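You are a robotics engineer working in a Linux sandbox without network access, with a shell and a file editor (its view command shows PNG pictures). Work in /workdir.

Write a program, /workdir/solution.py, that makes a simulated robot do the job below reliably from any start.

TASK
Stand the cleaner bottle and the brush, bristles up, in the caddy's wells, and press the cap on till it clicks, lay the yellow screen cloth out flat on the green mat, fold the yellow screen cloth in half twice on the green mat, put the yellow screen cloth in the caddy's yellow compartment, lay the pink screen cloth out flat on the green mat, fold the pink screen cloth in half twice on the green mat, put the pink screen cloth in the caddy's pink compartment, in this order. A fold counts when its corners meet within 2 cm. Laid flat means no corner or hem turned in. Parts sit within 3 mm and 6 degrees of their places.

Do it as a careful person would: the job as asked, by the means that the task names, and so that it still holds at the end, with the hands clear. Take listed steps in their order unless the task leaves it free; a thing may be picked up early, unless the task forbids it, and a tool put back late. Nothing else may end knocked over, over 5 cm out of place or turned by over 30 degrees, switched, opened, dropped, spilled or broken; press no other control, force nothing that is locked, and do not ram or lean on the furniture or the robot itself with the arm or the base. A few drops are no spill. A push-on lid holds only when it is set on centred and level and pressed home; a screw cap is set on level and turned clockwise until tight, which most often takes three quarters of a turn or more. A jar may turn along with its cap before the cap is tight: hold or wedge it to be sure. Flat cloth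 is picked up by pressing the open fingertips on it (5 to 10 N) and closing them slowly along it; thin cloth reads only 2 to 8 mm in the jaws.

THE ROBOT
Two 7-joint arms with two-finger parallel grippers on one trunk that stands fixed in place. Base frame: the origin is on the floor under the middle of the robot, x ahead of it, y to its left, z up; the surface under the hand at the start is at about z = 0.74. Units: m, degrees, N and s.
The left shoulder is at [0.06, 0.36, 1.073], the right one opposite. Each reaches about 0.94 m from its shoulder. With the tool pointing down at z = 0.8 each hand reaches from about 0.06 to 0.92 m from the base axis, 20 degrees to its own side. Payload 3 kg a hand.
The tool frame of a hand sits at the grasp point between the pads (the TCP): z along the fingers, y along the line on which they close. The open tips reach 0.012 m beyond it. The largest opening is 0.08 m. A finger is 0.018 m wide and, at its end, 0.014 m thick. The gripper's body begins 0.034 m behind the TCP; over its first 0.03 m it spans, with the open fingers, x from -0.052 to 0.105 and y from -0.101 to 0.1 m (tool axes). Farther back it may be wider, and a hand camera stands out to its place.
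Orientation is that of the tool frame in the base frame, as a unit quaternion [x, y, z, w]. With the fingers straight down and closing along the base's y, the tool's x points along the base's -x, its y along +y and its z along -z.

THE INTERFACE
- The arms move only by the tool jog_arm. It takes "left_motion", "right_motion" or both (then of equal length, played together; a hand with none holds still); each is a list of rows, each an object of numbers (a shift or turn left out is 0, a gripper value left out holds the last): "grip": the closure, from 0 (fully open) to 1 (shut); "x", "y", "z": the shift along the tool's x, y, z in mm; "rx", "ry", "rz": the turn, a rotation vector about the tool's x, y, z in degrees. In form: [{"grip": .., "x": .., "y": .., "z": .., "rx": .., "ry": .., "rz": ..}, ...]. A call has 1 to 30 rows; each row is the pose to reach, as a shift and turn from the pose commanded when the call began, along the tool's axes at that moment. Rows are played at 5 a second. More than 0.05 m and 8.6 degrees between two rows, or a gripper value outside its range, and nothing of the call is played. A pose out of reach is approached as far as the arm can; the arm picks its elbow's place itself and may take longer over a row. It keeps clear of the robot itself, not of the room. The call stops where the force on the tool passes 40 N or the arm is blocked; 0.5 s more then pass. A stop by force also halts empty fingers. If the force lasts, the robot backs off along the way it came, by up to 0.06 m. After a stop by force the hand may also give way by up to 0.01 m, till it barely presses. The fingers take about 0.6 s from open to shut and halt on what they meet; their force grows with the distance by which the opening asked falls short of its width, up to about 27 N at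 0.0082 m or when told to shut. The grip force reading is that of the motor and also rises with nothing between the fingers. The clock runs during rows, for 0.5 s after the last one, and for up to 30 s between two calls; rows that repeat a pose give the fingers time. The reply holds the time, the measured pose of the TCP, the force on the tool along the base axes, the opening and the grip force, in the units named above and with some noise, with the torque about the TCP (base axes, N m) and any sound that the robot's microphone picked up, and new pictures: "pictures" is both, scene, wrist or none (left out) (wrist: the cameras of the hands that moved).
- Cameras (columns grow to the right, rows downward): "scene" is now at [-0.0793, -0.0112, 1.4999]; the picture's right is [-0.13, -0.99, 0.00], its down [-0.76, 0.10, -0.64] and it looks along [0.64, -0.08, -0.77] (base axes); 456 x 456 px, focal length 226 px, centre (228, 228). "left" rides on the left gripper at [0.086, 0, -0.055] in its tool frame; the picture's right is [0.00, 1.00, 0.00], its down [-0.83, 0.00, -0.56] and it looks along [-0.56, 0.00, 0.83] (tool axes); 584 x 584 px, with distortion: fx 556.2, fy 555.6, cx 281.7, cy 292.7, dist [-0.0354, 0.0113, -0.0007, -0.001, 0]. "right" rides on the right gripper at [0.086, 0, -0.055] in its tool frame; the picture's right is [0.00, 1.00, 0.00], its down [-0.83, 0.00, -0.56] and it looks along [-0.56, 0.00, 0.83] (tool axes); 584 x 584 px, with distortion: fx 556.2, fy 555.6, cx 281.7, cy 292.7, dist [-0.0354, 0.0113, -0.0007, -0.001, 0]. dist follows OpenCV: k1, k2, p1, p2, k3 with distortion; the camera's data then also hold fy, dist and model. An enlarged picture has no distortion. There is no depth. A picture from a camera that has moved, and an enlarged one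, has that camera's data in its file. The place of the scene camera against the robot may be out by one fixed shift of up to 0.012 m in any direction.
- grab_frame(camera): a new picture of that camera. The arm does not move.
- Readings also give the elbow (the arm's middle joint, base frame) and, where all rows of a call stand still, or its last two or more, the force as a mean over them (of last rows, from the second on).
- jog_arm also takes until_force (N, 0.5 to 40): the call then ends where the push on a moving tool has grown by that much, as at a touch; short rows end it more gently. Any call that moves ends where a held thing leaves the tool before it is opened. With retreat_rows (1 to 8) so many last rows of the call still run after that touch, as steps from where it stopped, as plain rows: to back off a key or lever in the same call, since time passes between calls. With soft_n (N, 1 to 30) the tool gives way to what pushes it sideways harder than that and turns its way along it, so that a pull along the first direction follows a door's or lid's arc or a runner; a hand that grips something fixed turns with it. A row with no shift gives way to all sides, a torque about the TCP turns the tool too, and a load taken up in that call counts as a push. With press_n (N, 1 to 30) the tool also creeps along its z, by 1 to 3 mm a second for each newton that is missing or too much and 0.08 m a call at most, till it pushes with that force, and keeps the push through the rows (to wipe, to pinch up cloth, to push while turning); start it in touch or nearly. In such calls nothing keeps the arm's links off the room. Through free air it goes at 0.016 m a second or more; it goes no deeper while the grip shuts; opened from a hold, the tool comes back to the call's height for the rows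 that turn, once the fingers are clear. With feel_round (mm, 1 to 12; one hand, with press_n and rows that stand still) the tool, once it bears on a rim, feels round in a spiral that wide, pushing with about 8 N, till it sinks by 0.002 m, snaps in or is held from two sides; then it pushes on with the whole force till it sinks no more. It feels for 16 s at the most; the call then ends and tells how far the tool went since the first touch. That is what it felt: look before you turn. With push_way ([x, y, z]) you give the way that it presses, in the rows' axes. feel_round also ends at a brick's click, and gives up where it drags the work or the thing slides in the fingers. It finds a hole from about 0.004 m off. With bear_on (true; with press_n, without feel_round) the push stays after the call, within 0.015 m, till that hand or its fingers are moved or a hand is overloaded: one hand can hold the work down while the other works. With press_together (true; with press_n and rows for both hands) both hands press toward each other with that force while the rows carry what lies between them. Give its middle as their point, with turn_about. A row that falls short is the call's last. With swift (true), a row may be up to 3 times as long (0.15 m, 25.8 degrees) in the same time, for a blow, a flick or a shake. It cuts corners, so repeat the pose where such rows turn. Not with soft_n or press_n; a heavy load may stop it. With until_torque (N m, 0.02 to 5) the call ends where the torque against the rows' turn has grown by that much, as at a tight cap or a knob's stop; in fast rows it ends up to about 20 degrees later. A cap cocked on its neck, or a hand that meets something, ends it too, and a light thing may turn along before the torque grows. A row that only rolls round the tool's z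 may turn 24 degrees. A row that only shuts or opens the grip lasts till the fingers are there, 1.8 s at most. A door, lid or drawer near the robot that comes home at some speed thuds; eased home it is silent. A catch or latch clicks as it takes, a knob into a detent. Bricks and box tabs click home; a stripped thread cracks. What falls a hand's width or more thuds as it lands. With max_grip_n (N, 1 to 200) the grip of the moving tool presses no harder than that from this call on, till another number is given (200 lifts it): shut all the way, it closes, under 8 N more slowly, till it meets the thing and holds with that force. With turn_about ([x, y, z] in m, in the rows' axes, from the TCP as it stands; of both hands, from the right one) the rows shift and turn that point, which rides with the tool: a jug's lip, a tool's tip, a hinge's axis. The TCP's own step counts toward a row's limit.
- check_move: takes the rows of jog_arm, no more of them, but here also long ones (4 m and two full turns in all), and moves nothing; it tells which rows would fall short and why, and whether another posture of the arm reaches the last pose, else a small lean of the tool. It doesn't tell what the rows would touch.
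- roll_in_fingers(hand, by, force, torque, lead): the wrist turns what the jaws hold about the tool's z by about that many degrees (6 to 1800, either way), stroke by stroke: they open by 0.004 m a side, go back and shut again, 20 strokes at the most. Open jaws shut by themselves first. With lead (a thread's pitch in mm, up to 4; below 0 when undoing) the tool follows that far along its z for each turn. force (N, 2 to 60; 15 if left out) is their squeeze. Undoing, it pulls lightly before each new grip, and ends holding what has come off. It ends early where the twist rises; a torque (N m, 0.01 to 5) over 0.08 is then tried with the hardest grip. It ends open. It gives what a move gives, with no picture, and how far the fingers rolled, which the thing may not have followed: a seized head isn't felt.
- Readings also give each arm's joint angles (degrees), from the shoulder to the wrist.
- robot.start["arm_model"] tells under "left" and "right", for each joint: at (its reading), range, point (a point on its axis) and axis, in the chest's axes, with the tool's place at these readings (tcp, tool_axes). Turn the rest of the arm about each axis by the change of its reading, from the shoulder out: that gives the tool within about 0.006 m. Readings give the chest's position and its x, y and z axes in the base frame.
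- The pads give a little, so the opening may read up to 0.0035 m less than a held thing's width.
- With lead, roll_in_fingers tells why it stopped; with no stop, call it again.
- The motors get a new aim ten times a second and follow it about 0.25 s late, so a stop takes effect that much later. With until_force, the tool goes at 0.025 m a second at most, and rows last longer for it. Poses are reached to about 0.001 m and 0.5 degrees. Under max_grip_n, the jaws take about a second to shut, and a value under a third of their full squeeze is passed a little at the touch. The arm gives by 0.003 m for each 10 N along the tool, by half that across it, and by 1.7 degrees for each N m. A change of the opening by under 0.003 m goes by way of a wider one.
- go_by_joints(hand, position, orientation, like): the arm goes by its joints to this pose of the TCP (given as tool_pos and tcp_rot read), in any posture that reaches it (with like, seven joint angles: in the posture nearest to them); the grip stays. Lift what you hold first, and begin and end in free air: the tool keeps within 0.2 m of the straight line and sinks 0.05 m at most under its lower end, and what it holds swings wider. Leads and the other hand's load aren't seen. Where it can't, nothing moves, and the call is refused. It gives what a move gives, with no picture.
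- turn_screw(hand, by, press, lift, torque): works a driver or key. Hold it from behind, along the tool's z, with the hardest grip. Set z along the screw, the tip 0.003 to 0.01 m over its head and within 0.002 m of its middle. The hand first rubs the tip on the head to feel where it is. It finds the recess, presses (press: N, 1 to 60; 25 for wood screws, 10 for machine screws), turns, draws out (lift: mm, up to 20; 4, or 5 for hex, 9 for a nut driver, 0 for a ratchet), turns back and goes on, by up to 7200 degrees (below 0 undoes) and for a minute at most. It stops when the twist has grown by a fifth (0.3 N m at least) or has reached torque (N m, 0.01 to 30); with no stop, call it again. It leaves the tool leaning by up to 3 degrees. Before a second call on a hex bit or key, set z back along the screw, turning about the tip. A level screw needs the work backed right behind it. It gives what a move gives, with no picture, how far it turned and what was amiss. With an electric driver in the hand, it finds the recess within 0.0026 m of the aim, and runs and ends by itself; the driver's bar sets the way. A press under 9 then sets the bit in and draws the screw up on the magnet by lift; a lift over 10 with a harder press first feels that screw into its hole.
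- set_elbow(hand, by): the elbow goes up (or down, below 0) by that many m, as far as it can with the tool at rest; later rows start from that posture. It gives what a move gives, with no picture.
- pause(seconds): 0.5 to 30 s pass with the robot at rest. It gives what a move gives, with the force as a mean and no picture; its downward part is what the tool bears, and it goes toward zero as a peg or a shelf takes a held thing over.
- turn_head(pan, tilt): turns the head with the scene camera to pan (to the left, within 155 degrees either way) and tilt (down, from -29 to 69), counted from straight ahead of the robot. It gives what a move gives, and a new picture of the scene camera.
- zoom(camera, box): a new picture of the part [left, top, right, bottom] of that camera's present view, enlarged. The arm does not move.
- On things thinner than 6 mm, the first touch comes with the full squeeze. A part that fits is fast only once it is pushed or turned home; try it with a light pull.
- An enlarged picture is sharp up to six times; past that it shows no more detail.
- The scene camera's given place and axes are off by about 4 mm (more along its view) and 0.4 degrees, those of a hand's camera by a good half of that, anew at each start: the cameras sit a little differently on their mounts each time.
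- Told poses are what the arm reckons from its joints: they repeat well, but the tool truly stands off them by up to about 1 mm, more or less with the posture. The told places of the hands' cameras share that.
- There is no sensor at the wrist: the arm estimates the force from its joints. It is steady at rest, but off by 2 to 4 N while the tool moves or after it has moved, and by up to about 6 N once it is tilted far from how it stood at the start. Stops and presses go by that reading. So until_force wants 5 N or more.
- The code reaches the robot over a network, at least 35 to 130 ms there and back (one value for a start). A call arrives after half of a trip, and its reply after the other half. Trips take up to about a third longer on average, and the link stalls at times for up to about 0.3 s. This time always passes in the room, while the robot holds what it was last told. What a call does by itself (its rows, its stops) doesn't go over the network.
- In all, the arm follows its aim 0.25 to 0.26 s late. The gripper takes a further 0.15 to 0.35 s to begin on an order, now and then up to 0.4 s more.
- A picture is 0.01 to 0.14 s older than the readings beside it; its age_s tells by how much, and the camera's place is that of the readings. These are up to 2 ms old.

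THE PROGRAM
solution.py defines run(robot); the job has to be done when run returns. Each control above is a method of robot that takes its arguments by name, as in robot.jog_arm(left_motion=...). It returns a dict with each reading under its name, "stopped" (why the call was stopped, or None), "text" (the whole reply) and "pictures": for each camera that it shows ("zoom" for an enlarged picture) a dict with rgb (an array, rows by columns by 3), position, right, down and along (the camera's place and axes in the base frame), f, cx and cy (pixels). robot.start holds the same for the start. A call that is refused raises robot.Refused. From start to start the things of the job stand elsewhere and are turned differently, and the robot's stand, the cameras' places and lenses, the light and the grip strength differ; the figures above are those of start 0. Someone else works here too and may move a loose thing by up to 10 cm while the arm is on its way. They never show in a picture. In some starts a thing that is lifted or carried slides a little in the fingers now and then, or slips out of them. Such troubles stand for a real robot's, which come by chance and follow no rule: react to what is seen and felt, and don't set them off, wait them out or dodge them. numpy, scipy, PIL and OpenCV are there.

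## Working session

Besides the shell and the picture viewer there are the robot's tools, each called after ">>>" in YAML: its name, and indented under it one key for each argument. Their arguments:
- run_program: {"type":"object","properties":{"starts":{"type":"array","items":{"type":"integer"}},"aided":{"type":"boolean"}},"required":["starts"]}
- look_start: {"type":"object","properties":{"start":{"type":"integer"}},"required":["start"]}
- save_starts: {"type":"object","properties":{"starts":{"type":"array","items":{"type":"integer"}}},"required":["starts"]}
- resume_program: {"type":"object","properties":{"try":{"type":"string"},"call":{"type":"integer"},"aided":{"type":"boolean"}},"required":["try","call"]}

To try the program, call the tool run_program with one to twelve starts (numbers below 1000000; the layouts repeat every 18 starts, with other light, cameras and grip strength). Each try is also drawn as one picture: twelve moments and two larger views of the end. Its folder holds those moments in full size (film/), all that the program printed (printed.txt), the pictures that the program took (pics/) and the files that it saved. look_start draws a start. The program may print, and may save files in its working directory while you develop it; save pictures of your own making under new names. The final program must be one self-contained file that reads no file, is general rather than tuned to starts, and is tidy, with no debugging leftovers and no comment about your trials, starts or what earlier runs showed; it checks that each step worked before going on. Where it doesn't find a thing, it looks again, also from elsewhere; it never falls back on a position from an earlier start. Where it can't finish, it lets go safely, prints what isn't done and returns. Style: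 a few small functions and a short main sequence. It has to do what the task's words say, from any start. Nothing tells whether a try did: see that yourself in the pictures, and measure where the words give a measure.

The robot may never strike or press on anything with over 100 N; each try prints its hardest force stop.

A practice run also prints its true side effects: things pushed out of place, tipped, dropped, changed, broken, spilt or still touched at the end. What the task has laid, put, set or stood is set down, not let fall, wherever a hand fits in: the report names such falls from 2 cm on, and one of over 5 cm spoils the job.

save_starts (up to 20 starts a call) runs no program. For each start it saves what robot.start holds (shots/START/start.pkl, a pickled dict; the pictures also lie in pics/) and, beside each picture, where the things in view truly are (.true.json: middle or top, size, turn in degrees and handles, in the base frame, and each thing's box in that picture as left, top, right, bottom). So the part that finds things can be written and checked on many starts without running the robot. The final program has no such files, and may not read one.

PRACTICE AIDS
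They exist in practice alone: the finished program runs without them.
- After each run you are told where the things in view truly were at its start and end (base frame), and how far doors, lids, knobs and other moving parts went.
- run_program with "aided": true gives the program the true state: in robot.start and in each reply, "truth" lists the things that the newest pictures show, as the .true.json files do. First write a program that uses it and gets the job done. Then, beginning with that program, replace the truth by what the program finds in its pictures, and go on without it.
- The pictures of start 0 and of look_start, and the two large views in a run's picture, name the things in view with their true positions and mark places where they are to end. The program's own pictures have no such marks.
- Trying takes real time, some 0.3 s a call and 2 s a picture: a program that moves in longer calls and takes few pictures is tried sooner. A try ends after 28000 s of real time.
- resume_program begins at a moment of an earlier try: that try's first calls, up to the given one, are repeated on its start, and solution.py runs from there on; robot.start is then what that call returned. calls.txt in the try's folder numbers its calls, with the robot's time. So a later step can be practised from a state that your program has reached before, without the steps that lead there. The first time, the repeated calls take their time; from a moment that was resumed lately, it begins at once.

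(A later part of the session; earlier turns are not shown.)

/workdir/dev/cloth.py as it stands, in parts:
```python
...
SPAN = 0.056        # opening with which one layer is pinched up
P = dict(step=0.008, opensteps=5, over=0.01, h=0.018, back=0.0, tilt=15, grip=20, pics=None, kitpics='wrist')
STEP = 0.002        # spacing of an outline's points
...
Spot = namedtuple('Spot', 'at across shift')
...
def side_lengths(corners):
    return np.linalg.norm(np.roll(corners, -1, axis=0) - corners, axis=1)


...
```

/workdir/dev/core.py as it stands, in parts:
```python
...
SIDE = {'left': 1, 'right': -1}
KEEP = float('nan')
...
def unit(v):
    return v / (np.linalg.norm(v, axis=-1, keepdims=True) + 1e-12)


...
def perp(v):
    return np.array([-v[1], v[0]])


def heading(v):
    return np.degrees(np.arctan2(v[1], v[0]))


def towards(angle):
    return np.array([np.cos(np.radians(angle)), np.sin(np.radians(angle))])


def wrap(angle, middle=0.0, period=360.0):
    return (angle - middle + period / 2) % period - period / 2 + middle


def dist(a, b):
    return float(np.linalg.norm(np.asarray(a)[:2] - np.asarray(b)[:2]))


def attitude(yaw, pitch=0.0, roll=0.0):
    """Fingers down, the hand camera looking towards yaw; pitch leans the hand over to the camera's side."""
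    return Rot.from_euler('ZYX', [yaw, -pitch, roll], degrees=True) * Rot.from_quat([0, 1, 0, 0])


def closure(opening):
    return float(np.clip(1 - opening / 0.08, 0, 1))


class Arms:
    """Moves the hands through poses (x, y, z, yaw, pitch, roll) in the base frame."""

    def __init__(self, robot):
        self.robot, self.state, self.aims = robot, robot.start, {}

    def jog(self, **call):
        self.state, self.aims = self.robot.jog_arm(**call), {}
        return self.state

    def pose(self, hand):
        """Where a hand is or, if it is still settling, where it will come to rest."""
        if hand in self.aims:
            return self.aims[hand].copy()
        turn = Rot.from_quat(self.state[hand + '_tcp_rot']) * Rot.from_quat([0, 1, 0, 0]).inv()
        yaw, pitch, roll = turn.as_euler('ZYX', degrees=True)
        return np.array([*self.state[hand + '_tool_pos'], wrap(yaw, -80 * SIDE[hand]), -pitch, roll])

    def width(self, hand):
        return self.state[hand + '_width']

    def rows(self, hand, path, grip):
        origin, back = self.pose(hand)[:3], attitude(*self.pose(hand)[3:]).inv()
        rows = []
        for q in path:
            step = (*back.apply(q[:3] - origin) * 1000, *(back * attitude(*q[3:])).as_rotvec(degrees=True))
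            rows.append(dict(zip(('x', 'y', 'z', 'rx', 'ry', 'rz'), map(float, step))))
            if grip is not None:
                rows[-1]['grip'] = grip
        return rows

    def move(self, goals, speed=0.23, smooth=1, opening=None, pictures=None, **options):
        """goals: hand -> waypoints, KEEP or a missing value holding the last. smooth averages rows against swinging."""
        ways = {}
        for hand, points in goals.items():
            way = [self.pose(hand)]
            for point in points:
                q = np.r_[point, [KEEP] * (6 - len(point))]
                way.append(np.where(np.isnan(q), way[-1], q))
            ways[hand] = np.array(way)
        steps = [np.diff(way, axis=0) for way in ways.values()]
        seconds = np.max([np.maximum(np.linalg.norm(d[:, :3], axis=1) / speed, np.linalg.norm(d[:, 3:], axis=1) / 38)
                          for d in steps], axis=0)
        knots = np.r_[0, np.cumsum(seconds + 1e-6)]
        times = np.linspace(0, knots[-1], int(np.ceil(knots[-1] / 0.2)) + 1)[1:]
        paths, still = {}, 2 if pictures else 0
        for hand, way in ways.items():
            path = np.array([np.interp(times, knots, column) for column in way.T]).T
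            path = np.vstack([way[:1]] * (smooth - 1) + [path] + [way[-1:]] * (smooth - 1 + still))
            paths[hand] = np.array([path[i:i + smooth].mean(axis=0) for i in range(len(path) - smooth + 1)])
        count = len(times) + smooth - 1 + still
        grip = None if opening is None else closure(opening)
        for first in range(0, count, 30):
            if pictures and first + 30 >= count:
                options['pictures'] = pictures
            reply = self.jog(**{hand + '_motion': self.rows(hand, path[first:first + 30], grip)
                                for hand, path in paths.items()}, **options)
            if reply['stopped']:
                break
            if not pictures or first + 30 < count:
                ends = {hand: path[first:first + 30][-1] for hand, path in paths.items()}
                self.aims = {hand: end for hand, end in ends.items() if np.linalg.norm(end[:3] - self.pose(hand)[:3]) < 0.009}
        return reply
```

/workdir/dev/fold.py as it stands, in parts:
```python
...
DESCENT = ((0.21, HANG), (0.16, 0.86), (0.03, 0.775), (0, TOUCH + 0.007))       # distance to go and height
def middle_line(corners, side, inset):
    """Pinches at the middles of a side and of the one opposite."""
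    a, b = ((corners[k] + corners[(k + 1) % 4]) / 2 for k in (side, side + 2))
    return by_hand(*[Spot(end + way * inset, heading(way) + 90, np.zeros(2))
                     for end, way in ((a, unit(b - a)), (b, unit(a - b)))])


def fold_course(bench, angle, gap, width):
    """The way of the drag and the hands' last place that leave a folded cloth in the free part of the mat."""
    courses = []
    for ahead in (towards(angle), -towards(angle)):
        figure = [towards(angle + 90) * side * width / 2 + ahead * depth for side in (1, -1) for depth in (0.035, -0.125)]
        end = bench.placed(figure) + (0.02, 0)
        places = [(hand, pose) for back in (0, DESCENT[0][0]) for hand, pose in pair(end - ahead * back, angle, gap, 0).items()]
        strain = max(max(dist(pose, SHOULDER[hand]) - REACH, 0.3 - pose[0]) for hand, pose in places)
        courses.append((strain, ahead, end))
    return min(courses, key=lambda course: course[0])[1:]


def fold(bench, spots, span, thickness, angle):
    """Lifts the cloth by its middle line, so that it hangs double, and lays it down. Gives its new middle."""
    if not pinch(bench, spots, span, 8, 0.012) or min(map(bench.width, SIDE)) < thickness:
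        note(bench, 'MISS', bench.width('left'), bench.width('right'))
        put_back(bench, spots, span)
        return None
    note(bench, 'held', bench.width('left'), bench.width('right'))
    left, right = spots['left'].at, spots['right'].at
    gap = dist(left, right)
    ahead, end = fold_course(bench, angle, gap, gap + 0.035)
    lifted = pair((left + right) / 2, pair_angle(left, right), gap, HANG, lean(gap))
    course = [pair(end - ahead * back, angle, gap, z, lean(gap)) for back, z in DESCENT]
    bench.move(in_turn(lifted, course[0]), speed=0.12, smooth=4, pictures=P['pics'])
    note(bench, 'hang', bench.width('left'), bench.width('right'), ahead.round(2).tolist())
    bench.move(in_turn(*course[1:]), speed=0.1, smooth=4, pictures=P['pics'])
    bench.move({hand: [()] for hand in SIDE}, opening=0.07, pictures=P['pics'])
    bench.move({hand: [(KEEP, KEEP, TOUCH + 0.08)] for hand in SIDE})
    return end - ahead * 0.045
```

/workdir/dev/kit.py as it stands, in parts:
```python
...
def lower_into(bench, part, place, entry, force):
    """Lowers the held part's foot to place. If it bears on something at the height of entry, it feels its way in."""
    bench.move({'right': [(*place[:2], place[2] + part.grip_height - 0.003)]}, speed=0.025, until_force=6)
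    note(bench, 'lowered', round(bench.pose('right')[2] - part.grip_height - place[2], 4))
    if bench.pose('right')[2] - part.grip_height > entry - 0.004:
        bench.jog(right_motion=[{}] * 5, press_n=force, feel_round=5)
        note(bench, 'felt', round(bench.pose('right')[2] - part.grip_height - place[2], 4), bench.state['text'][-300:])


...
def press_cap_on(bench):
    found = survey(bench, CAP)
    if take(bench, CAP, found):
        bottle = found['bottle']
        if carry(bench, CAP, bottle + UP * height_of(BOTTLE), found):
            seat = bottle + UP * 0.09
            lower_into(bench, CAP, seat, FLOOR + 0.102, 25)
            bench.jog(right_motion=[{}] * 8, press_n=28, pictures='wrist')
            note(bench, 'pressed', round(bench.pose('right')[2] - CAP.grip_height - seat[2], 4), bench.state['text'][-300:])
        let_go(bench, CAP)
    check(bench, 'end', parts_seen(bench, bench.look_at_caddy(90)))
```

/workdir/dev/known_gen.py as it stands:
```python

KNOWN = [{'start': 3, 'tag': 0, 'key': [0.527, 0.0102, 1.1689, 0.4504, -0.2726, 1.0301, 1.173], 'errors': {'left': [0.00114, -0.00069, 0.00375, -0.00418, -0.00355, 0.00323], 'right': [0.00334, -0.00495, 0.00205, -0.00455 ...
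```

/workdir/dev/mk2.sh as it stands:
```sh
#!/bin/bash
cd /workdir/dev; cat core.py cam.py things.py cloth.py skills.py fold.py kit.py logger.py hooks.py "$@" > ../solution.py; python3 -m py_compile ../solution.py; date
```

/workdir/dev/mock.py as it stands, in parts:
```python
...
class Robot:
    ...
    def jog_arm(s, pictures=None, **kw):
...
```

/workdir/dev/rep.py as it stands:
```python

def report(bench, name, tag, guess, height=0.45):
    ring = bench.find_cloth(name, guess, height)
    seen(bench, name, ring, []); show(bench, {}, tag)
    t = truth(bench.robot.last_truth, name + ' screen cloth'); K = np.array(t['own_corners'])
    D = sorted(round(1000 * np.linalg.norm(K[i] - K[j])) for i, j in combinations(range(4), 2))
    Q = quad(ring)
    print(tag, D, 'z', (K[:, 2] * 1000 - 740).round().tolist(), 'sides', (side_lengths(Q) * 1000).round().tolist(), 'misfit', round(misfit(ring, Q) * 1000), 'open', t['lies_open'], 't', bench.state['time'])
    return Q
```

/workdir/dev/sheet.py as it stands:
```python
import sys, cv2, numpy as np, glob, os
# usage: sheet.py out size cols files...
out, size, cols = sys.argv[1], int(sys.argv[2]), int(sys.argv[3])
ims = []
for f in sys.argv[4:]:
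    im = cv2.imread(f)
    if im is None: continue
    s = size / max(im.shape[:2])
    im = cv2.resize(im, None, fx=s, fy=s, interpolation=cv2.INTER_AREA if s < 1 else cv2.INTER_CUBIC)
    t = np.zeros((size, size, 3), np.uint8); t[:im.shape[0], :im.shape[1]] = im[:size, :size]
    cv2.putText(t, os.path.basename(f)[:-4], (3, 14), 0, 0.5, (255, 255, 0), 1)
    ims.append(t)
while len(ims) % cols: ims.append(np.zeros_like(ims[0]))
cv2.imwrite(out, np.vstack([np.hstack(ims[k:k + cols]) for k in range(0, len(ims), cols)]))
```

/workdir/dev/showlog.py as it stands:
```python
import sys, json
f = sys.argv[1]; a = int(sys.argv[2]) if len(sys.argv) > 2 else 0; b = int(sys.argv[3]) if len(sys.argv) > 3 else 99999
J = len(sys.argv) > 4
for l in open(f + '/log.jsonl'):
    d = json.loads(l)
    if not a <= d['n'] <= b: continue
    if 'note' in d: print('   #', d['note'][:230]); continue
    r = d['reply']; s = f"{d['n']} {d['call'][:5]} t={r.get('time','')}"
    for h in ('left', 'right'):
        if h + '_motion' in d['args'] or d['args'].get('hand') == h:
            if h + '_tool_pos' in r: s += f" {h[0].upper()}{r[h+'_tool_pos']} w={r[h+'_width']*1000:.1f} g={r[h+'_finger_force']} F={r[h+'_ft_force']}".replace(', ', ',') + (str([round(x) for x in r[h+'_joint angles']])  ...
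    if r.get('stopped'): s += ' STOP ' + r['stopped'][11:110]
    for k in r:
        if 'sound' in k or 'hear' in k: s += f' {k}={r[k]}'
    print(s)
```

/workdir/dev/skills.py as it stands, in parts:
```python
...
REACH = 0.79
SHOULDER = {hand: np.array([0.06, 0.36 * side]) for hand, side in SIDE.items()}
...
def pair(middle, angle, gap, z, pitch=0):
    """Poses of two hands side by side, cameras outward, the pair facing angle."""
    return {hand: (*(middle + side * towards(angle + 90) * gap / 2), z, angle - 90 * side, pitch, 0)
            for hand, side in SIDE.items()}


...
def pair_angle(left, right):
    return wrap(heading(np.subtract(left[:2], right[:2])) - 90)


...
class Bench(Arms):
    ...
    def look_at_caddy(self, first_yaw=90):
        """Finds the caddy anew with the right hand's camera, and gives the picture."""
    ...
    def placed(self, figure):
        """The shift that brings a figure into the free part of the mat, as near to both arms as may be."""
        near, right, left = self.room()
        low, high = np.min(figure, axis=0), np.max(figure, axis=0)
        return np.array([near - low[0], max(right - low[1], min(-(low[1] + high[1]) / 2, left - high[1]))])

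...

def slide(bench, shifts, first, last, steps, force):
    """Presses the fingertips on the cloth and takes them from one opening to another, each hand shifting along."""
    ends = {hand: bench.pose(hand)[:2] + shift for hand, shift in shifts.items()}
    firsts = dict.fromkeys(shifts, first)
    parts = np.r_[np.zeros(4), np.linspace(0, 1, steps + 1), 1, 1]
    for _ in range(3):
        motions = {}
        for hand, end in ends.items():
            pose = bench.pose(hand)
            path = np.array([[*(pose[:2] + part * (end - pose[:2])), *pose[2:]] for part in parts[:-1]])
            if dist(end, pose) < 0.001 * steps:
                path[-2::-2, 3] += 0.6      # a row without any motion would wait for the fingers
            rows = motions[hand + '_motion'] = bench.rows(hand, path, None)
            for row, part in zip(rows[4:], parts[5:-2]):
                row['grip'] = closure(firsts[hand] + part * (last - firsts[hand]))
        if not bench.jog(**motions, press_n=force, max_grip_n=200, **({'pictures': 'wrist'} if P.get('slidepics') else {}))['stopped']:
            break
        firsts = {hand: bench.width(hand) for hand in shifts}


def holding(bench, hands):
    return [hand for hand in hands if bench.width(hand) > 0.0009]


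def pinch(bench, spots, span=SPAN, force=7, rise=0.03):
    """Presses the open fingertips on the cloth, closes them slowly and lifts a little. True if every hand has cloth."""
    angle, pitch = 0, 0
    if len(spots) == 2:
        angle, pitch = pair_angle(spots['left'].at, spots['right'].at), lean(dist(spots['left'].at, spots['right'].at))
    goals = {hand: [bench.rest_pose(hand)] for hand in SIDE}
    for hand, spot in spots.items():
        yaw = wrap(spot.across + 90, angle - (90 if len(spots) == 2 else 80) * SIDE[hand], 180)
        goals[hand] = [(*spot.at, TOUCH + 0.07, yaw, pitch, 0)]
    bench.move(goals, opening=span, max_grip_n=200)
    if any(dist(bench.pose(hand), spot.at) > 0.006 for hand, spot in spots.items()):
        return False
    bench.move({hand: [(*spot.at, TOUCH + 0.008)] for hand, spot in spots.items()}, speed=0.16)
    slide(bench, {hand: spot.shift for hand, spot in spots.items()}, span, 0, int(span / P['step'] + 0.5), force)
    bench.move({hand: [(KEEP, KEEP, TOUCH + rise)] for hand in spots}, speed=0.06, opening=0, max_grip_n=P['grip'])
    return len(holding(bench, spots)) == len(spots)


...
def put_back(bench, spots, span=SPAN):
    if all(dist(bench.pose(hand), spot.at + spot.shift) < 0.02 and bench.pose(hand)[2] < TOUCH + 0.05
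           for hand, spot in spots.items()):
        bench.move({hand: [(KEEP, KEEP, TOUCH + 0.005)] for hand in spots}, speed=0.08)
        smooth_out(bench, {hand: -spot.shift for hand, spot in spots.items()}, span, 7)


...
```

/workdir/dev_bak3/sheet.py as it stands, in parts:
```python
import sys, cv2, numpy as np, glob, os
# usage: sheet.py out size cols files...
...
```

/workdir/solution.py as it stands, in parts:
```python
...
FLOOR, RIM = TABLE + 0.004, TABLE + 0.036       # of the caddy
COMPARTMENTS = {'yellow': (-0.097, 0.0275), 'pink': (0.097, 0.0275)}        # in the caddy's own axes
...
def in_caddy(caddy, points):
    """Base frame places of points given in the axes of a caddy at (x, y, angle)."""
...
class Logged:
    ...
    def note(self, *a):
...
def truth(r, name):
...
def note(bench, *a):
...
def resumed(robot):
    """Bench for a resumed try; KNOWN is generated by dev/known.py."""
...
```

```bash
cd /workdir/dev; python3 - <<'EOF'
s = open('core.py').read()
a = s.index('class Arms'); b = s.index('    def move(')
s = s[:a] + '''class Arms:
    """Moves the hands through poses (x, y, z, yaw, pitch, roll) in the base frame."""

    def __init__(self, robot):
        self.robot, self.state = robot, robot.start
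        self.aims = {hand: self.measured(hand) for hand in SIDE}

    def measured(self, hand):
        turn = Rot.from_quat(self.state[hand + '_tcp_rot']) * Rot.from_quat([0, 1, 0, 0]).inv()
        yaw, pitch, roll = turn.as_euler('ZYX', degrees=True)
        return np.array([*self.state[hand + '_tool_pos'], wrap(yaw, -80 * SIDE[hand]), -pitch, roll])

    def pose(self, hand):
        return self.aims[hand].copy()

    def width(self, hand):
        return self.state[hand + '_width']

    def play(self, paths, openings=None, **options):
        """One call through a pose a row. Rows count from the commanded pose, so that is kept track of."""
        for hand, path in paths.items():
            origin, back = self.aims[hand][:3], attitude(*self.aims[hand][3:]).inv()
            steps = [(*back.apply(q[:3] - origin) * 1000, *(back * attitude(*q[3:])).as_rotvec(degrees=True)) for q in path]
            rows = options[hand + '_motion'] = [dict(zip(('x', 'y', 'z', 'rx', 'ry', 'rz'), map(float, s))) for s in steps]
            for row, opening in zip(rows, (openings or {}).get(hand, ())):
                row.update({} if opening is None else {'grip': float(np.clip(1 - opening / 0.08, 0, 1))})
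        self.state = self.robot.jog_arm(**{name: value for name, value in options.items() if value is not None})
        for hand in SIDE:
            aim, now = np.array(paths[hand][-1] if hand in paths else self.aims[hand]), self.measured(hand)
            if 'press_n' in options or options.get('pictures') or hand not in paths:
                aim[:3] = now[:3]
            astray = np.linalg.norm(aim[:3] - now[:3]) > 0.009 or abs(aim[3:] - now[3:]).max() > 2
            self.aims[hand] = now if astray or self.state['stopped'] and hand in paths else aim
        return self.state

''' + s[b:]
a = s.index("        count = len(times)")
s = s[:a] + '''        count = len(times) + smooth - 1 + still
        for first in range(0, count, 30):
            reply = self.play({hand: path[first:first + 30] for hand, path in paths.items()}, dict.fromkeys(paths, [opening] * 30),
                              pictures=pictures if first + 30 >= count else None, **options)
            if reply['stopped']:
                break
        return reply
'''
s = s.replace('''def closure(opening):
    return float(np.clip(1 - opening / 0.08, 0, 1))


''', '')
open('core.py', 'w').write(s)

s = open('skills.py').read()
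a = s.index('def slide('); b = s.index('def holding')
s = s[:a] + '''def slide(bench, shifts, first, last, steps, force):
    """Presses the fingertips on the cloth and takes them from one opening to another, each hand shifting along."""
    ends = {hand: bench.pose(hand)[:2] + shift for hand, shift in shifts.items()}
    firsts = dict.fromkeys(shifts, first)
    parts = np.r_[np.zeros(5), np.linspace(0, 1, steps + 1), 1, 1]
    for _ in range(3):
        paths, openings = {}, {}
        for hand, end in ends.items():
            pose = bench.pose(hand)
            paths[hand] = np.array([[*(pose[:2] + part * (end - pose[:2])), *pose[2:]] for part in parts[:-1]])
            if dist(end, pose) < 0.001 * steps:
                paths[hand][-2::-2, 3] += 0.6      # a row without any motion would wait for the fingers
            openings[hand] = [None] * 5 + list(np.linspace(firsts[hand], last, steps + 1)[1:])
        if not bench.play(paths, openings, press_n=force, max_grip_n=200, pictures=P.get('slidepics'))['stopped']:
            break
        firsts = {hand: bench.width(hand) for hand in shifts}


''' + s[b:]
s = s.replace("def pinch(bench, spots, span=SPAN, force=7, rise=0.03):", "def pinch(bench, spots, span=SPAN, force=7, rise=0.03, step=0.008):")
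s = s.replace("int(span / P['step'] + 0.5)", "int(span / step + 0.5)")
open('skills.py', 'w').write(s)

s = open('fold.py').read()
a = s.index('def fold_course'); b = s.index('def fold(')
s = s[:a] + '''def fold_course(bench, angle, gap, ways):
    """The way of the drag and the hands' last place that leave a folded cloth in the free part of the mat."""
    courses = []
    for ahead in ways:
        figure = [perp(ahead) * side * (gap / 2 + 0.016) + ahead * depth for side in (1, -1) for depth in (0.035, -0.15)]
        end = bench.placed(figure) + (0.02, 0)
        places = [(hand, pose) for back in (0, DESCENT[0][0]) for hand, pose in pair(end - ahead * back, angle, gap, 0).items()]
        strain = max(max(dist(pose, SHOULDER[hand]) - REACH, 0.3 - pose[0]) for hand, pose in places)
        courses.append((strain, ahead, end))
    return min(courses, key=lambda course: course[0])[1:]


''' + s[b:]
s = s.replace("def fold(bench, spots, span, thickness, angle):", "def fold(bench, spots, span, thickness, angle, ways):")
s = s.replace("pinch(bench, spots, span, 8, 0.012)", "pinch(bench, spots, span, P['force'], 0.012, 0.004)")
s = s.replace("fold_course(bench, angle, gap, gap + 0.035)", "fold_course(bench, angle, gap, ways)")
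s += '''

def stow(bench, name, corners, spine):
    """Pinches up all layers of the folded cloth, carries it to its compartment and spreads it there."""
    sides = unit(np.roll(corners, -1, axis=0) - corners)
    ahead = unit(sum(way for side in sides for way in (side, -side, perp(side), -perp(side)) if way @ spine > 0.7))
    spots = {'right': Spot(corners.mean(axis=0) + ahead * P['offset'], heading(ahead) + 90, np.zeros(2))}
    if not pinch(bench, spots, 0.08, P['force'], 0.012, 0.004) or bench.width('right') < 0.008:
        note(bench, 'MISS', bench.width('right'))
        put_back(bench, spots, 0.08)
        return False
    note(bench, 'held', bench.width('right'))
    goal = in_caddy(bench.caddy, np.add(COMPARTMENTS[name], (0, P['offset'])))
    bench.move({'right': [(KEEP, KEEP, 0.88)]}, speed=0.12, smooth=2, pictures=P['pics'])
    bench.move({'right': [(*goal, 0.88, bench.caddy[2] + 90)]}, speed=0.12, smooth=3, pictures=P['pics'])
    bench.move({'right': [(*goal, FLOOR + 0.025)]}, speed=0.06, smooth=2, pictures=P['pics'])
    slide(bench, {'right': np.zeros(2)}, 0, 0.08, 10, 8)
    bench.move({'right': [(KEEP, KEEP, 0.92)]}, pictures=P['pics'])
    return True
'''
open('fold.py', 'w').write(s)
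s = open('cloth.py').read()
s = s.replace("P = dict(step=0.008, ", "P = dict(force=14, offset=0.02, ")
open('cloth.py', 'w').write(s)
s = open('kit.py').read()
s = s.replace("bench.jog(right_motion=[{}] * 5, ", "bench.play({'right': [bench.pose('right')] * 5}, ").replace("bench.jog(right_motion=[{}] * 8, ", "bench.play({'right': [bench.pose('right')] * 8}, ")
open('kit.py', 'w').write(s)
EOF
cat > h1.py <<'EOF'

def final(bench, name):
    bench.look_at_caddy()
    t = truth(bench.robot.last_truth, name + ' screen cloth'); K = np.array(t['own_corners'])
    print('end', sorted(round(1000 * np.linalg.norm(K[i] - K[j])) for i, j in combinations(range(4), 2)), K.tolist(), t['centre'], t['lies_open'])

def run(robot):
    robot, bench, start, tag = resumed(robot)
    P['pics'] = P['slidepics'] = 'wrist'
    Q = report(bench, 'yellow', 'flat', (0.53, 0.08), 0.52)
    lines = [middle_line(Q, side, 0.016) for side in (0, 1)]
    spots = min(lines, key=lambda s: abs(pair_angle(s['left'].at, s['right'].at)))
    mid = fold(bench, spots, 0.06, 0.0009, -45, [towards(-45), towards(135)])
    if mid is None: return
    Q = report(bench, 'yellow', 'fold1', mid)
    for _ in range(2):
        spots = middle_line(Q, int(np.argmax(side_lengths(Q)[:2])), 0.016)
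        angle = pair_angle(spots['left'].at, spots['right'].at)
        mid = fold(bench, spots, 0.08, 0.004, angle, [towards(angle)])
        Q = report(bench, 'yellow', 'fold2', Q.mean(0) if mid is None else mid)
        if mid is not None: break
    else: return
    stow(bench, 'yellow', Q, towards(angle))
    final(bench, 'yellow')
EOF
./mk2.sh known_gen.py rep.py h1.py; grep -n "closure\|\.jog(\|\.rows(" ../solution.py
```

```text
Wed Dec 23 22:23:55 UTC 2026
```

>>> resume_program:
  try: "runs/024_start3"
  call: 47
  aided: true

```text
start 3: the program ran to its end; ended at 183 s after 26 calls; force stops 0; side effects: none; picture: runs/028_start3/film.png
truly, at the start (base frame, m): cleaning caddy middle [0.591, -0.241, 0.758], turned -90.0 degrees; screen cleaner bottle middle [0.541, -0.241, 0.803], turned -90.0 degrees; dusting brush middle [0.641, -0.181, 0.791], turned -90.0 degrees; bottle cap middle [0.446, -0.176, 0.76], turned 90.0 degrees; yellow screen cloth middle [0.489, 0.358, 0.758], its own corners [[0.429, 0.288, 0.741], [0.477, 0.364, 0.741], [0.534, 0.458, 0.741], [0.571, 0.385, 0.753]], 21% lying open; green mat top [0.607, -0.075, 0.74], turned -90.0 degrees; caddy's yellow compartment top [0.494, -0.214, 0.744], turned -90.0 degrees; pink screen cloth middle [0.725, 0.354, 0.761], its own corners [[0.634, 0.305, 0.741], [0.67, 0.413, 0.742], [0.682, 0.453, 0.769], [0.799, 0.278, 0.767]], 27% lying open; caddy's pink compartment top [0.688, -0.214, 0.744], turned -90.0 degrees; orange t-shirt middle [0.57, -0.547, 0.793], its own corners (two of the hem, then the upper outer ends) [[0.691, -0.526, 0.795], [0.687, -0.591, 0.79], [0.6, -0.618, 0.791], [0.605, -0.475, 0.793]], the middle of its top edge [0.696, -0.547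, 0.789], 28% lying open; folded orange t-shirt middle [0.58, -0.553, 0.771], turned -89.0 degrees; folded orange t-shirt middle [0.588, -0.548, 0.75], turned -91.0 degrees
truly, at the end (base frame, m): cleaning caddy middle [0.591, -0.241, 0.758], turned -90.0 degrees; screen cleaner bottle middle [0.541, -0.241, 0.803], turned -90.0 degrees; dusting brush middle [0.645, -0.179, 0.791], turned -107.0 degrees; bottle cap middle [0.446, -0.176, 0.76], turned 90.0 degrees; yellow screen cloth middle [0.578, 0.096, 0.743], its own corners [[0.431, 0.043, 0.741], [0.425, 0.039, 0.743], [0.627, 0.254, 0.741], [0.652, 0.236, 0.741]], 52% lying open; green mat top [0.607, -0.075, 0.74], turned -90.0 degrees; caddy's yellow compartment top [0.494, -0.214, 0.744], turned -90.0 degrees; pink screen cloth middle [0.752, 0.434, 0.756], its own corners [[0.713, 0.381, 0.741], [0.729, 0.419, 0.741], [0.765, 0.501, 0.743], [0.765, 0.44, 0.798]], 17% lying open; caddy's pink compartment top [0.688, -0.214, 0.744], turned -90.0 degrees; orange t-shirt middle [0.57, -0.547, 0.793], its own corners (two of the hem, then the upper outer ends) [[0.691, -0.526, 0.795], [0.687, -0.591, 0.79], [0.6, -0.618, 0.791], [0.605, -0.475, 0.793]], the middle of its top edge [0.696, -0.547, 0.789], 28% lying open; folded orange t-shirt middle [0.58, -0.553, 0.771], turned -89.0 degrees; folded orange t-shirt middle [0.588, -0.548, 0.75], turned -91.0 degrees
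flat [290, 292, 292, 294, 409, 416] z [1.0, 1.0, 1.0, 1.0] sides [290.0, 292.0, 298.0, 291.0] misfit 6 open 0.99 t 118.5
fold1 [9, 22, 286, 291, 293, 298] z [1.0, 2.0, 1.0, 1.0] sides [146.0, 298.0, 144.0, 297.0] misfit 7 open 0.51 t 144.3
fold2 [8, 31, 287, 292, 294, 300] z [1.0, 3.0, 1.0, 1.0] sides [148.0, 283.0, 157.0, 304.0] misfit 10 open 0.53 t 163.0
fold2 [7, 31, 288, 293, 295, 301] z [1.0, 3.0, 1.0, 1.0] sides [145.0, 283.0, 160.0, 304.0] misfit 11 open 0.52 t 183.2
```

```bash
cd /workdir
python3 dev/showlog.py runs/028_start3 0 40 | cut -c1-170; ls runs/028_start3/pics | grep png | tr '\n' ' '
```

```text
   # errors {'left': [0.00114, -0.00069, 0.00375, -0.00418, -0.00355, 0.00323], 'right': [0.00334, -0.00495, 0.00205, -0.00455, -0.00458, -0.00069]}
   # caddy [0.591, -0.241, -90.0]
1 jog_a t=118.5 L[0.53,0.018,1.1692] w=79.7 g=0.0 F=[0.7,-0.2,1.6] R[0.4506,-0.2735,1.0301] w=80.0 g=0.0 F=[0.3,-0.2,-0.5]
   # seen 0 yellow 0.99 a0.99 m6 [[0.671, -0.07, 0.741], [0.379, -0.074, 0.741], [0.382, 0.22, 0.741], [0.672, 0.222, 0.741]] [0.28999999165534973, 0.2919999957084656, 0.
   # act 0 flat
2 jog_a t=121.7 L[0.5267,0.2046,0.823] w=59.7 g=0.0 F=[0.1,-0.6,0.7] R[0.5217,-0.057,0.8237] w=60.1 g=0.0 F=[-2.0,-1.0,-0.6]
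3 jog_a t=123.5 L[0.5266,0.2056,0.7607] w=59.7 g=0.1 F=[0.3,0.1,1.3] R[0.5222,-0.0559,0.7611] w=60.1 g=0.0 F=[-0.9,-0.1,1.8]
4 jog_a t=128.4 L[0.528,0.2051,0.754] w=4.0 g=7.4 F=[1.1,-0.6,11.6] R[0.5235,-0.0546,0.7539] w=5.7 g=4.2 F=[0.7,3.1,11.7]
5 jog_a t=129.7 L[0.5262,0.2056,0.7583] w=2.6 g=25.1 F=[-0.5,-1.1,0.1] R[0.5221,-0.0556,0.7583] w=2.6 g=25.2 F=[1.5,2.2,1.1]
   # held 0.0026 0.0026
6 jog_a t=134.4 L[0.5531,0.2972,0.8987] w=2.6 g=25.1 F=[-0.8,-0.7,1.2] R[0.3673,0.1102,0.8987] w=2.6 g=24.6 F=[1.6,-0.8,1.1]
   # hang 0.0026 0.0026 [0.71, -0.71]
7 jog_a t=138.6 L[0.7028,0.1478,0.7611] w=2.7 g=25.2 F=[-1.6,-0.6,4.1] R[0.5175,-0.0365,0.7599] w=2.7 g=24.9 F=[1.4,2.8,1.9]
8 jog_a t=140.8 L[0.7024,0.1489,0.7596] w=70.2 g=0.0 F=[-0.3,0.3,0.3] R[0.5177,-0.0366,0.7593] w=69.8 g=0.1 F=[0.0,1.3,-0.2]
9 jog_a t=141.8 L[0.7022,0.1485,0.832] w=70.2 g=0.1 F=[1.3,-0.1,0.0] R[0.5183,-0.0378,0.8322] w=69.8 g=0.0 F=[-1.3,0.4,-2.1]
10 jog_a t=144.3 L[0.5788,0.0269,1.0994] w=80.0 g=0.1 F=[0.3,0.7,1.6] R[0.4497,-0.2739,1.0299] w=79.8 g=0.0 F=[0.6,1.1,-0.4]
   # seen 1 yellow 0.51 a0.49 m7 [[0.428, 0.047, 0.741], [0.419, 0.046, 0.742], [0.623, 0.256, 0.741], [0.642, 0.244, 0.741]] [0.1459999978542328, 0.2980000078678131, 0.1
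   # act 1 fold1
11 jog_a t=147.1 L[0.5322,0.1419,0.822] w=80.0 g=0.0 F=[-1.1,0.2,0.1] R[0.6137,0.0641,0.8227] w=79.8 g=0.1 F=[-1.4,-1.9,0.5]
12 jog_a t=148.2 L[0.532,0.1412,0.7601] w=80.0 g=0.1 F=[0.6,-0.8,0.9] R[0.6146,0.0631,0.7604] w=79.8 g=0.2 F=[-0.5,-1.8,-1.5]
13 jog_a t=154.1 L[0.5343,0.1385,0.7559] w=4.3 g=7.4 F=[-1.8,-0.3,15.1] R[0.614,0.0673,0.756] w=7.2 g=12.6 F=[-2.9,-3.9,15.0]
14 jog_a t=155.4 L[0.5335,0.1401,0.7579] w=3.5 g=25.3 F=[-0.1,0.0,1.6] R[0.6122,0.0662,0.7566] w=3.6 g=24.9 F=[0.5,0.6,2.1]
   # MISS 0.0035 0.0036
15 jog_a t=156.1 L[0.5339,0.1398,0.7559] w=3.5 g=24.9 F=[1.5,-0.2,5.8] R[0.6127,0.0666,0.7563] w=3.8 g=24.9 F=[-4.2,-2.3,15.7]
16 jog_a t=159.1 L[0.5338,0.1394,0.7556] w=79.6 g=0.1 F=[0.2,0.4,10.0] R[0.6137,0.0658,0.7561] w=79.3 g=0.1 F=[-0.9,0.2,11.1]
17 jog_a t=160.0 L[0.5329,0.1401,0.8286] w=80.0 g=0.1 F=[-0.5,-0.8,0.7] R[0.6122,0.0653,0.8262] w=79.6 g=0.1 F=[-0.5,-0.2,-0.6]
18 jog_a t=163.0 L[0.5725,0.0419,1.0959] w=80.0 g=0.0 F=[0.0,0.4,1.7] R[0.4487,-0.2736,1.0242] w=79.6 g=0.1 F=[-0.1,0.0,-0.5]
   # seen 2 yellow 0.53 a0.51 m10 [[0.43, 0.043, 0.741], [0.424, 0.038, 0.743], [0.623, 0.255, 0.741], [0.648, 0.237, 0.741]] [0.14800000190734863, 0.28299999237060547, 0
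   # act 2 fold2
19 jog_a t=166.3 L[0.5333,0.1386,0.823] w=80.0 g=0.0 F=[-1.1,-0.1,1.3] R[0.6192,0.0544,0.8234] w=79.6 g=0.1 F=[-0.5,-1.2,-0.8]
20 jog_a t=168.1 L[0.5337,0.1391,0.7612] w=80.0 g=0.1 F=[-0.3,0.6,0.3] R[0.6188,0.0544,0.7601] w=79.6 g=0.0 F=[0.8,0.7,-0.8]
21 jog_a t=174.2 L[0.5362,0.1368,0.7555] w=4.4 g=6.4 F=[0.9,-2.7,13.2] R[0.6186,0.0572,0.7555] w=6.4 g=11.6 F=[-0.3,0.3,14.3]
22 jog_a t=175.4 L[0.5349,0.1382,0.7575] w=3.6 g=25.1 F=[-0.4,0.2,0.0] R[0.6167,0.0564,0.7567] w=4.9 g=19.9 F=[-0.5,0.9,0.9]
   # MISS 0.0036 0.0049
23 jog_a t=176.2 L[0.5357,0.1377,0.7556] w=3.6 g=24.9 F=[-0.7,0.4,6.9] R[0.6176,0.0568,0.7557] w=4.9 g=19.9 F=[-3.1,-0.3,11.2]
24 jog_a t=179.2 L[0.5363,0.1382,0.7553] w=79.6 g=0.2 F=[-1.2,1.9,8.2] R[0.6185,0.0568,0.7555] w=78.9 g=0.0 F=[-0.6,-0.3,8.9]
25 jog_a t=180.2 L[0.5345,0.1384,0.8289] w=80.0 g=0.1 F=[-1.0,-0.2,0.0] R[0.6169,0.0563,0.8273] w=79.6 g=0.0 F=[0.3,0.5,-0.5]
26 jog_a t=183.2 L[0.5751,0.036,1.0958] w=80.0 g=0.0 F=[0.7,0.5,0.9] R[0.4492,-0.274,1.025] w=79.6 g=0.1 F=[-0.8,-0.4,-0.8]
   # seen 3 yellow 0.52 a0.51 m11 [[0.431, 0.043, 0.741], [0.425, 0.039, 0.743], [0.627, 0.254, 0.741], [0.652, 0.236, 0.741]] [0.14499999582767487, 0.28299999237060547, 
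   # act 3 fold2
066_left.png 066_right.png 067_left.png 067_right.png 071_left.png 071_right.png 074_left.png 074_right.png 075_left.png 075_right.png 077_left.png 077_right.png 079_left.png 079_right.png 083_left.png 083_right.png 087_left.png 087_right.png 089_left.png 089_right.png 093_left.png 093_right.png 097_left.png 097_right.png 099_left.png 099_right.png 
```

```bash
cd /workdir; P=runs/028_start3/pics; python3 dev/sheet.py view/a.png 330 4 runs/028_start3/o[0-3].jpg $P/{071,074,075,077,083,093}_{left,right}.png
```

```text
(no output)
```

View /workdir/view/a.png

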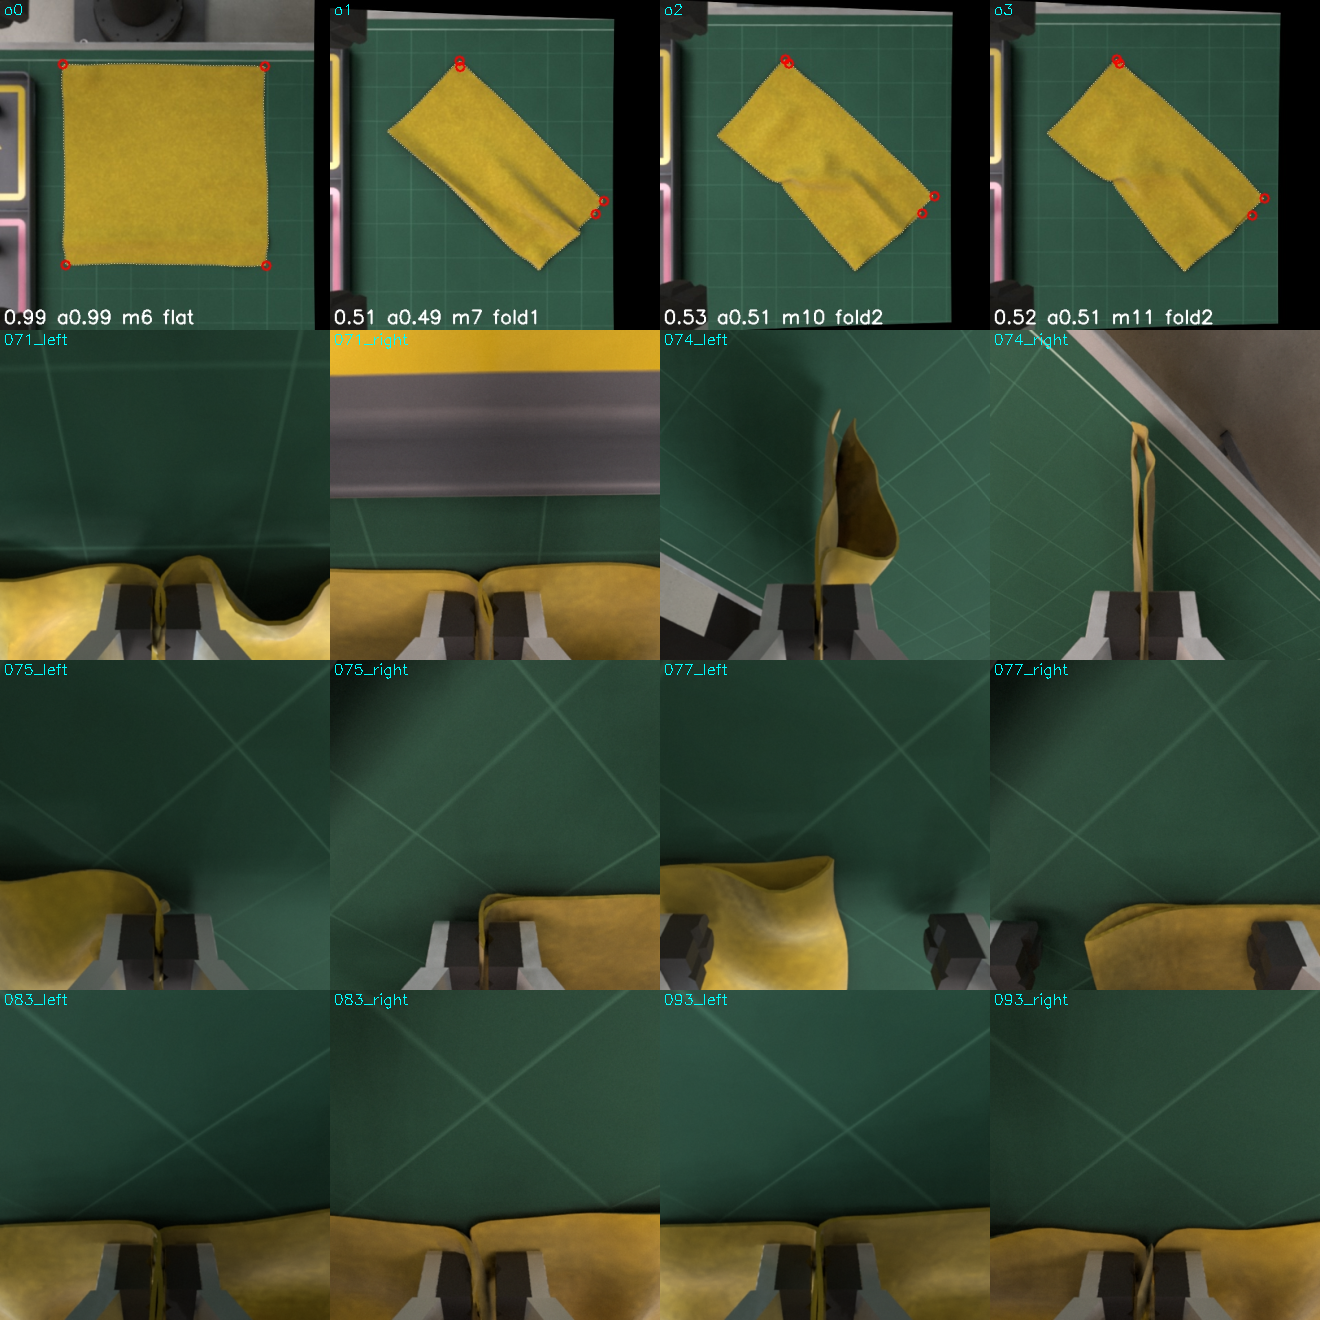

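```bash
cd /workdir; cat > dev/corners.py <<'EOF'
import json,sys,numpy as np
for l in open(sys.argv[1]+'/log.jsonl'):
    e=json.loads(l)
    if 'reply' in e and int(sys.argv[2])<=e['n']<=int(sys.argv[3]):
        for t in e['reply'].get('truth',[]):
            if t['name']==(sys.argv[4] if len(sys.argv)>4 else 'yellow')+' screen cloth':
                print(e['n'],(np.array(t['own_corners'])*1000-(0,0,740)).round().astype(int).tolist(),t['lies_open'],'L',np.round(np.array(e['reply']['left_tool_pos'])*1000).tolist(),'R',np.round(np.array(e['reply']['right_tool_pos'])*1000).tolist())
EOF
python3 dev/corners.py runs/028_start3 1 21; echo; python3 dev/corners.py runs/027_start3 1 33; python3 dev/sheet.py view/a.png 584 2 runs/028_start3/pics/071_left.png runs/027_start3/pics/071_left.png; cat runs/028_start3/pics/071_left.json | head -c 600
```

```text
1 [[671, -70, 1], [379, -74, 1], [382, 220, 1], [672, 222, 1]] 0.99 L [530.0, 18.0, 1169.0] R [451.0, -274.0, 1030.0]
2 [[671, -70, 1], [379, -74, 1], [382, 220, 1], [672, 222, 1]] 0.99 L [527.0, 205.0, 823.0] R [522.0, -57.0, 824.0]
3 [[671, -70, 1], [379, -74, 1], [382, 220, 1], [672, 222, 1]] 0.99 L [527.0, 206.0, 761.0] R [522.0, -56.0, 761.0]
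4 [[652, -67, 1], [404, -73, 1], [411, 225, 1], [628, 227, 1]] 0.81 L [528.0, 205.0, 754.0] R [524.0, -55.0, 754.0]
5 [[652, -65, 1], [396, -70, 1], [411, 226, 1], [612, 228, 4]] 0.8 L [526.0, 206.0, 758.0] R [522.0, -56.0, 758.0]
6 [[370, 100, 16], [365, 94, 18], [575, 301, 18], [583, 299, 48]] 0.11 L [553.0, 297.0, 899.0] R [367.0, 110.0, 899.0]
7 [[426, 47, 1], [417, 47, 1], [636, 250, 1], [653, 238, 1]] 0.47 L [703.0, 148.0, 761.0] R [518.0, -36.0, 760.0]
8 [[428, 47, 1], [419, 46, 2], [623, 256, 1], [642, 244, 1]] 0.51 L [702.0, 149.0, 760.0] R [518.0, -37.0, 759.0]
9 [[428, 47, 1], [419, 46, 2], [623, 256, 1], [642, 244, 1]] 0.51 L [702.0, 148.0, 832.0] R [518.0, -38.0, 832.0]
10 [[428, 47, 1], [419, 46, 2], [623, 256, 1], [642, 244, 1]] 0.51 L [579.0, 27.0, 1099.0] R [450.0, -274.0, 1030.0]
11 [[428, 47, 1], [419, 46, 2], [623, 256, 1], [642, 244, 1]] 0.51 L [532.0, 142.0, 822.0] R [614.0, 64.0, 823.0]
12 [[429, 44, 1], [421, 41, 2], [623, 256, 1], [642, 244, 1]] 0.51 L [532.0, 141.0, 760.0] R [615.0, 63.0, 760.0]
13 [[458, 70, 1], [452, 64, 3], [586, 235, 1], [628, 228, 1]] 0.4 L [534.0, 138.0, 756.0] R [614.0, 67.0, 756.0]
14 [[455, 71, 1], [449, 66, 3], [596, 234, 1], [654, 218, 1]] 0.42 L [534.0, 140.0, 758.0] R [612.0, 66.0, 757.0]
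15 [[455, 71, 1], [449, 66, 3], [596, 234, 1], [655, 218, 1]] 0.42 L [534.0, 140.0, 756.0] R [613.0, 67.0, 756.0]
16 [[430, 43, 1], [424, 38, 3], [623, 254, 1], [648, 237, 1]] 0.51 L [534.0, 139.0, 756.0] R [614.0, 66.0, 756.0]
17 [[430, 43, 1], [424, 38, 3], [623, 255, 1], [648, 237, 1]] 0.53 L [533.0, 140.0, 829.0] R [612.0, 65.0, 826.0]
18 [[430, 43, 1], [424, 38, 3], [623, 255, 1], [648, 237, 1]] 0.53 L [572.0, 42.0, 1096.0] R [449.0, -274.0, 1024.0]
19 [[430, 43, 1], [424, 38, 3], [623, 255, 1], [648, 237, 1]] 0.53 L [533.0, 139.0, 823.0] R [619.0, 54.0, 823.0]
20 [[430, 43, 1], [424, 38, 3], [623, 255, 1], [648, 237, 1]] 0.53 L [534.0, 139.0, 761.0] R [619.0, 54.0, 760.0]
21 [[457, 67, 1], [453, 63, 3], [595, 232, 1], [645, 213, 1]] 0.41 L [536.0, 137.0, 756.0] R [619.0, 57.0, 756.0]

1 [[671, -70, 1], [379, -74, 1], [382, 220, 1], [672, 222, 1]] 0.99 L [531.0, 18.0, 1169.0] R [451.0, -274.0, 1030.0]
2 [[671, -70, 1], [379, -74, 1], [382, 220, 1], [672, 222, 1]] 0.99 L [525.0, 205.0, 823.0] R [523.0, -57.0, 822.0]
3 [[671, -70, 1], [379, -74, 1], [382, 220, 1], [672, 222, 1]] 0.99 L [525.0, 205.0, 760.0] R [523.0, -57.0, 761.0]
4 [[651, -73, 1], [398, -59, 1], [443, 235, 1], [650, 224, 1]] 0.81 L [525.0, 204.0, 754.0] R [524.0, -56.0, 754.0]
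5 [[651, -73, 1], [395, -56, 1], [441, 238, 1], [651, 224, 1]] 0.82 L [524.0, 205.0, 761.0] R [523.0, -57.0, 761.0]
6 [[651, -72, 1], [395, -56, 1], [440, 239, 1], [651, 224, 1]] 0.82 L [524.0, 205.0, 755.0] R [523.0, -56.0, 754.0]
7 [[664, -76, 1], [369, -55, 1], [416, 238, 1], [674, 215, 1]] 0.96 L [525.0, 204.0, 754.0] R [524.0, -56.0, 754.0]
8 [[664, -77, 1], [369, -55, 1], [416, 238, 1], [674, 215, 1]] 0.96 L [526.0, 204.0, 830.0] R [524.0, -56.0, 829.0]
9 [[664, -77, 1], [369, -55, 1], [416, 238, 1], [674, 215, 1]] 0.96 L [527.0, 13.0, 1167.0] R [450.0, -273.0, 1026.0]
10 [[664, -77, 1], [369, -55, 1], [416, 238, 1], [674, 215, 1]] 0.96 L [543.0, 209.0, 824.0] R [514.0, -53.0, 824.0]
11 [[664, -77, 1], [369, -55, 1], [416, 238, 1], [674, 215, 1]] 0.96 L [543.0, 209.0, 762.0] R [514.0, -52.0, 763.0]
12 [[639, -77, 1], [394, -62, 1], [418, 235, 1], [657, 220, 1]] 0.85 L [544.0, 209.0, 754.0] R [515.0, -51.0, 754.0]
13 [[638, -80, 1], [391, -61, 1], [419, 235, 1], [666, 214, 1]] 0.86 L [543.0, 210.0, 760.0] R [513.0, -53.0, 760.0]
14 [[638, -80, 1], [390, -61, 1], [419, 235, 1], [666, 213, 1]] 0.86 L [543.0, 209.0, 754.0] R [513.0, -52.0, 754.0]
15 [[654, -82, 1], [362, -52, 1], [420, 238, 1], [683, 208, 1]] 0.97 L [544.0, 209.0, 754.0] R [515.0, -52.0, 754.0]
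16 [[654, -83, 1], [362, -52, 1], [420, 239, 1], [682, 208, 1]] 0.97 L [543.0, 210.0, 829.0] R [514.0, -52.0, 829.0]
17 [[654, -83, 1], [362, -52, 1], [420, 239, 1], [682, 208, 1]] 0.97 L [527.0, 15.0, 1166.0] R [448.0, -272.0, 1027.0]
18 [[654, -83, 1], [362, -52, 1], [420, 239, 1], [682, 208, 1]] 0.97 L [547.0, 208.0, 823.0] R [506.0, -56.0, 822.0]
19 [[654, -83, 1], [362, -52, 1], [420, 239, 1], [682, 208, 1]] 0.97 L [547.0, 208.0, 760.0] R [507.0, -56.0, 760.0]
20 [[633, -81, 1], [384, -50, 1], [449, 241, 1], [657, 216, 1]] 0.81 L [548.0, 206.0, 754.0] R [508.0, -55.0, 754.0]
21 [[633, -80, 1], [380, -44, 1], [447, 245, 1], [656, 216, 1]] 0.82 L [547.0, 207.0, 762.0] R [507.0, -56.0, 761.0]
22 [[633, -80, 1], [380, -44, 1], [446, 246, 1], [656, 216, 1]] 0.82 L [547.0, 206.0, 756.0] R [507.0, -55.0, 754.0]
23 [[647, -84, 1], [354, -34, 1], [445, 247, 1], [676, 208, 1]] 0.92 L [548.0, 207.0, 754.0] R [508.0, -56.0, 754.0]
24 [[647, -84, 1], [354, -34, 1], [445, 248, 1], [676, 208, 1]] 0.93 L [547.0, 207.0, 830.0] R [507.0, -55.0, 830.0]
25 [[647, -84, 1], [354, -34, 1], [445, 248, 1], [676, 208, 1]] 0.93 L [525.0, 15.0, 1168.0] R [449.0, -272.0, 1028.0]
26 [[647, -84, 1], [354, -34, 1], [445, 248, 1], [676, 208, 1]] 0.93 L [555.0, 207.0, 823.0] R [500.0, -51.0, 823.0]
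27 [[647, -84, 1], [354, -34, 1], [445, 248, 1], [676, 208, 1]] 0.93 L [555.0, 207.0, 761.0] R [499.0, -50.0, 761.0]
28 [[623, -85, 1], [377, -47, 1], [436, 245, 1], [660, 211, 1]] 0.84 L [556.0, 207.0, 754.0] R [500.0, -50.0, 754.0]
29 [[624, -85, 1], [373, -45, 1], [436, 245, 1], [661, 210, 1]] 0.85 L [555.0, 208.0, 761.0] R [499.0, -50.0, 761.0]
30 [[624, -85, 1], [373, -45, 1], [436, 245, 1], [661, 210, 1]] 0.85 L [555.0, 207.0, 754.0] R [499.0, -50.0, 754.0]
31 [[639, -86, 1], [347, -33, 1], [437, 248, 1], [678, 204, 1]] 0.94 L [556.0, 206.0, 754.0] R [500.0, -50.0, 754.0]
32 [[639, -86, 1], [347, -33, 1], [437, 248, 1], [678, 204, 1]] 0.94 L [555.0, 207.0, 829.0] R [499.0, -51.0, 829.0]
33 [[639, -86, 1], [347, -33, 1], [437, 248, 1], [678, 204, 1]] 0.94 L [528.0, 16.0, 1166.0] R [449.0, -273.0, 1028.0]
{"position": [0.5295, 0.2908, 0.8082], "right": [0.9999, -0.0134, 0.0003], "down": [-0.0113, -0.8242, 0.5662], "along": [-0.0074, -0.5661, -0.8242], "f": 556.2, "cx": 281.7, "cy": 292.7, "fy": 555.6, "dist": [-0.0354, 0.0113, -0.0007, -0.001, 0], "model": "radial", "age_s": 0.107}
```

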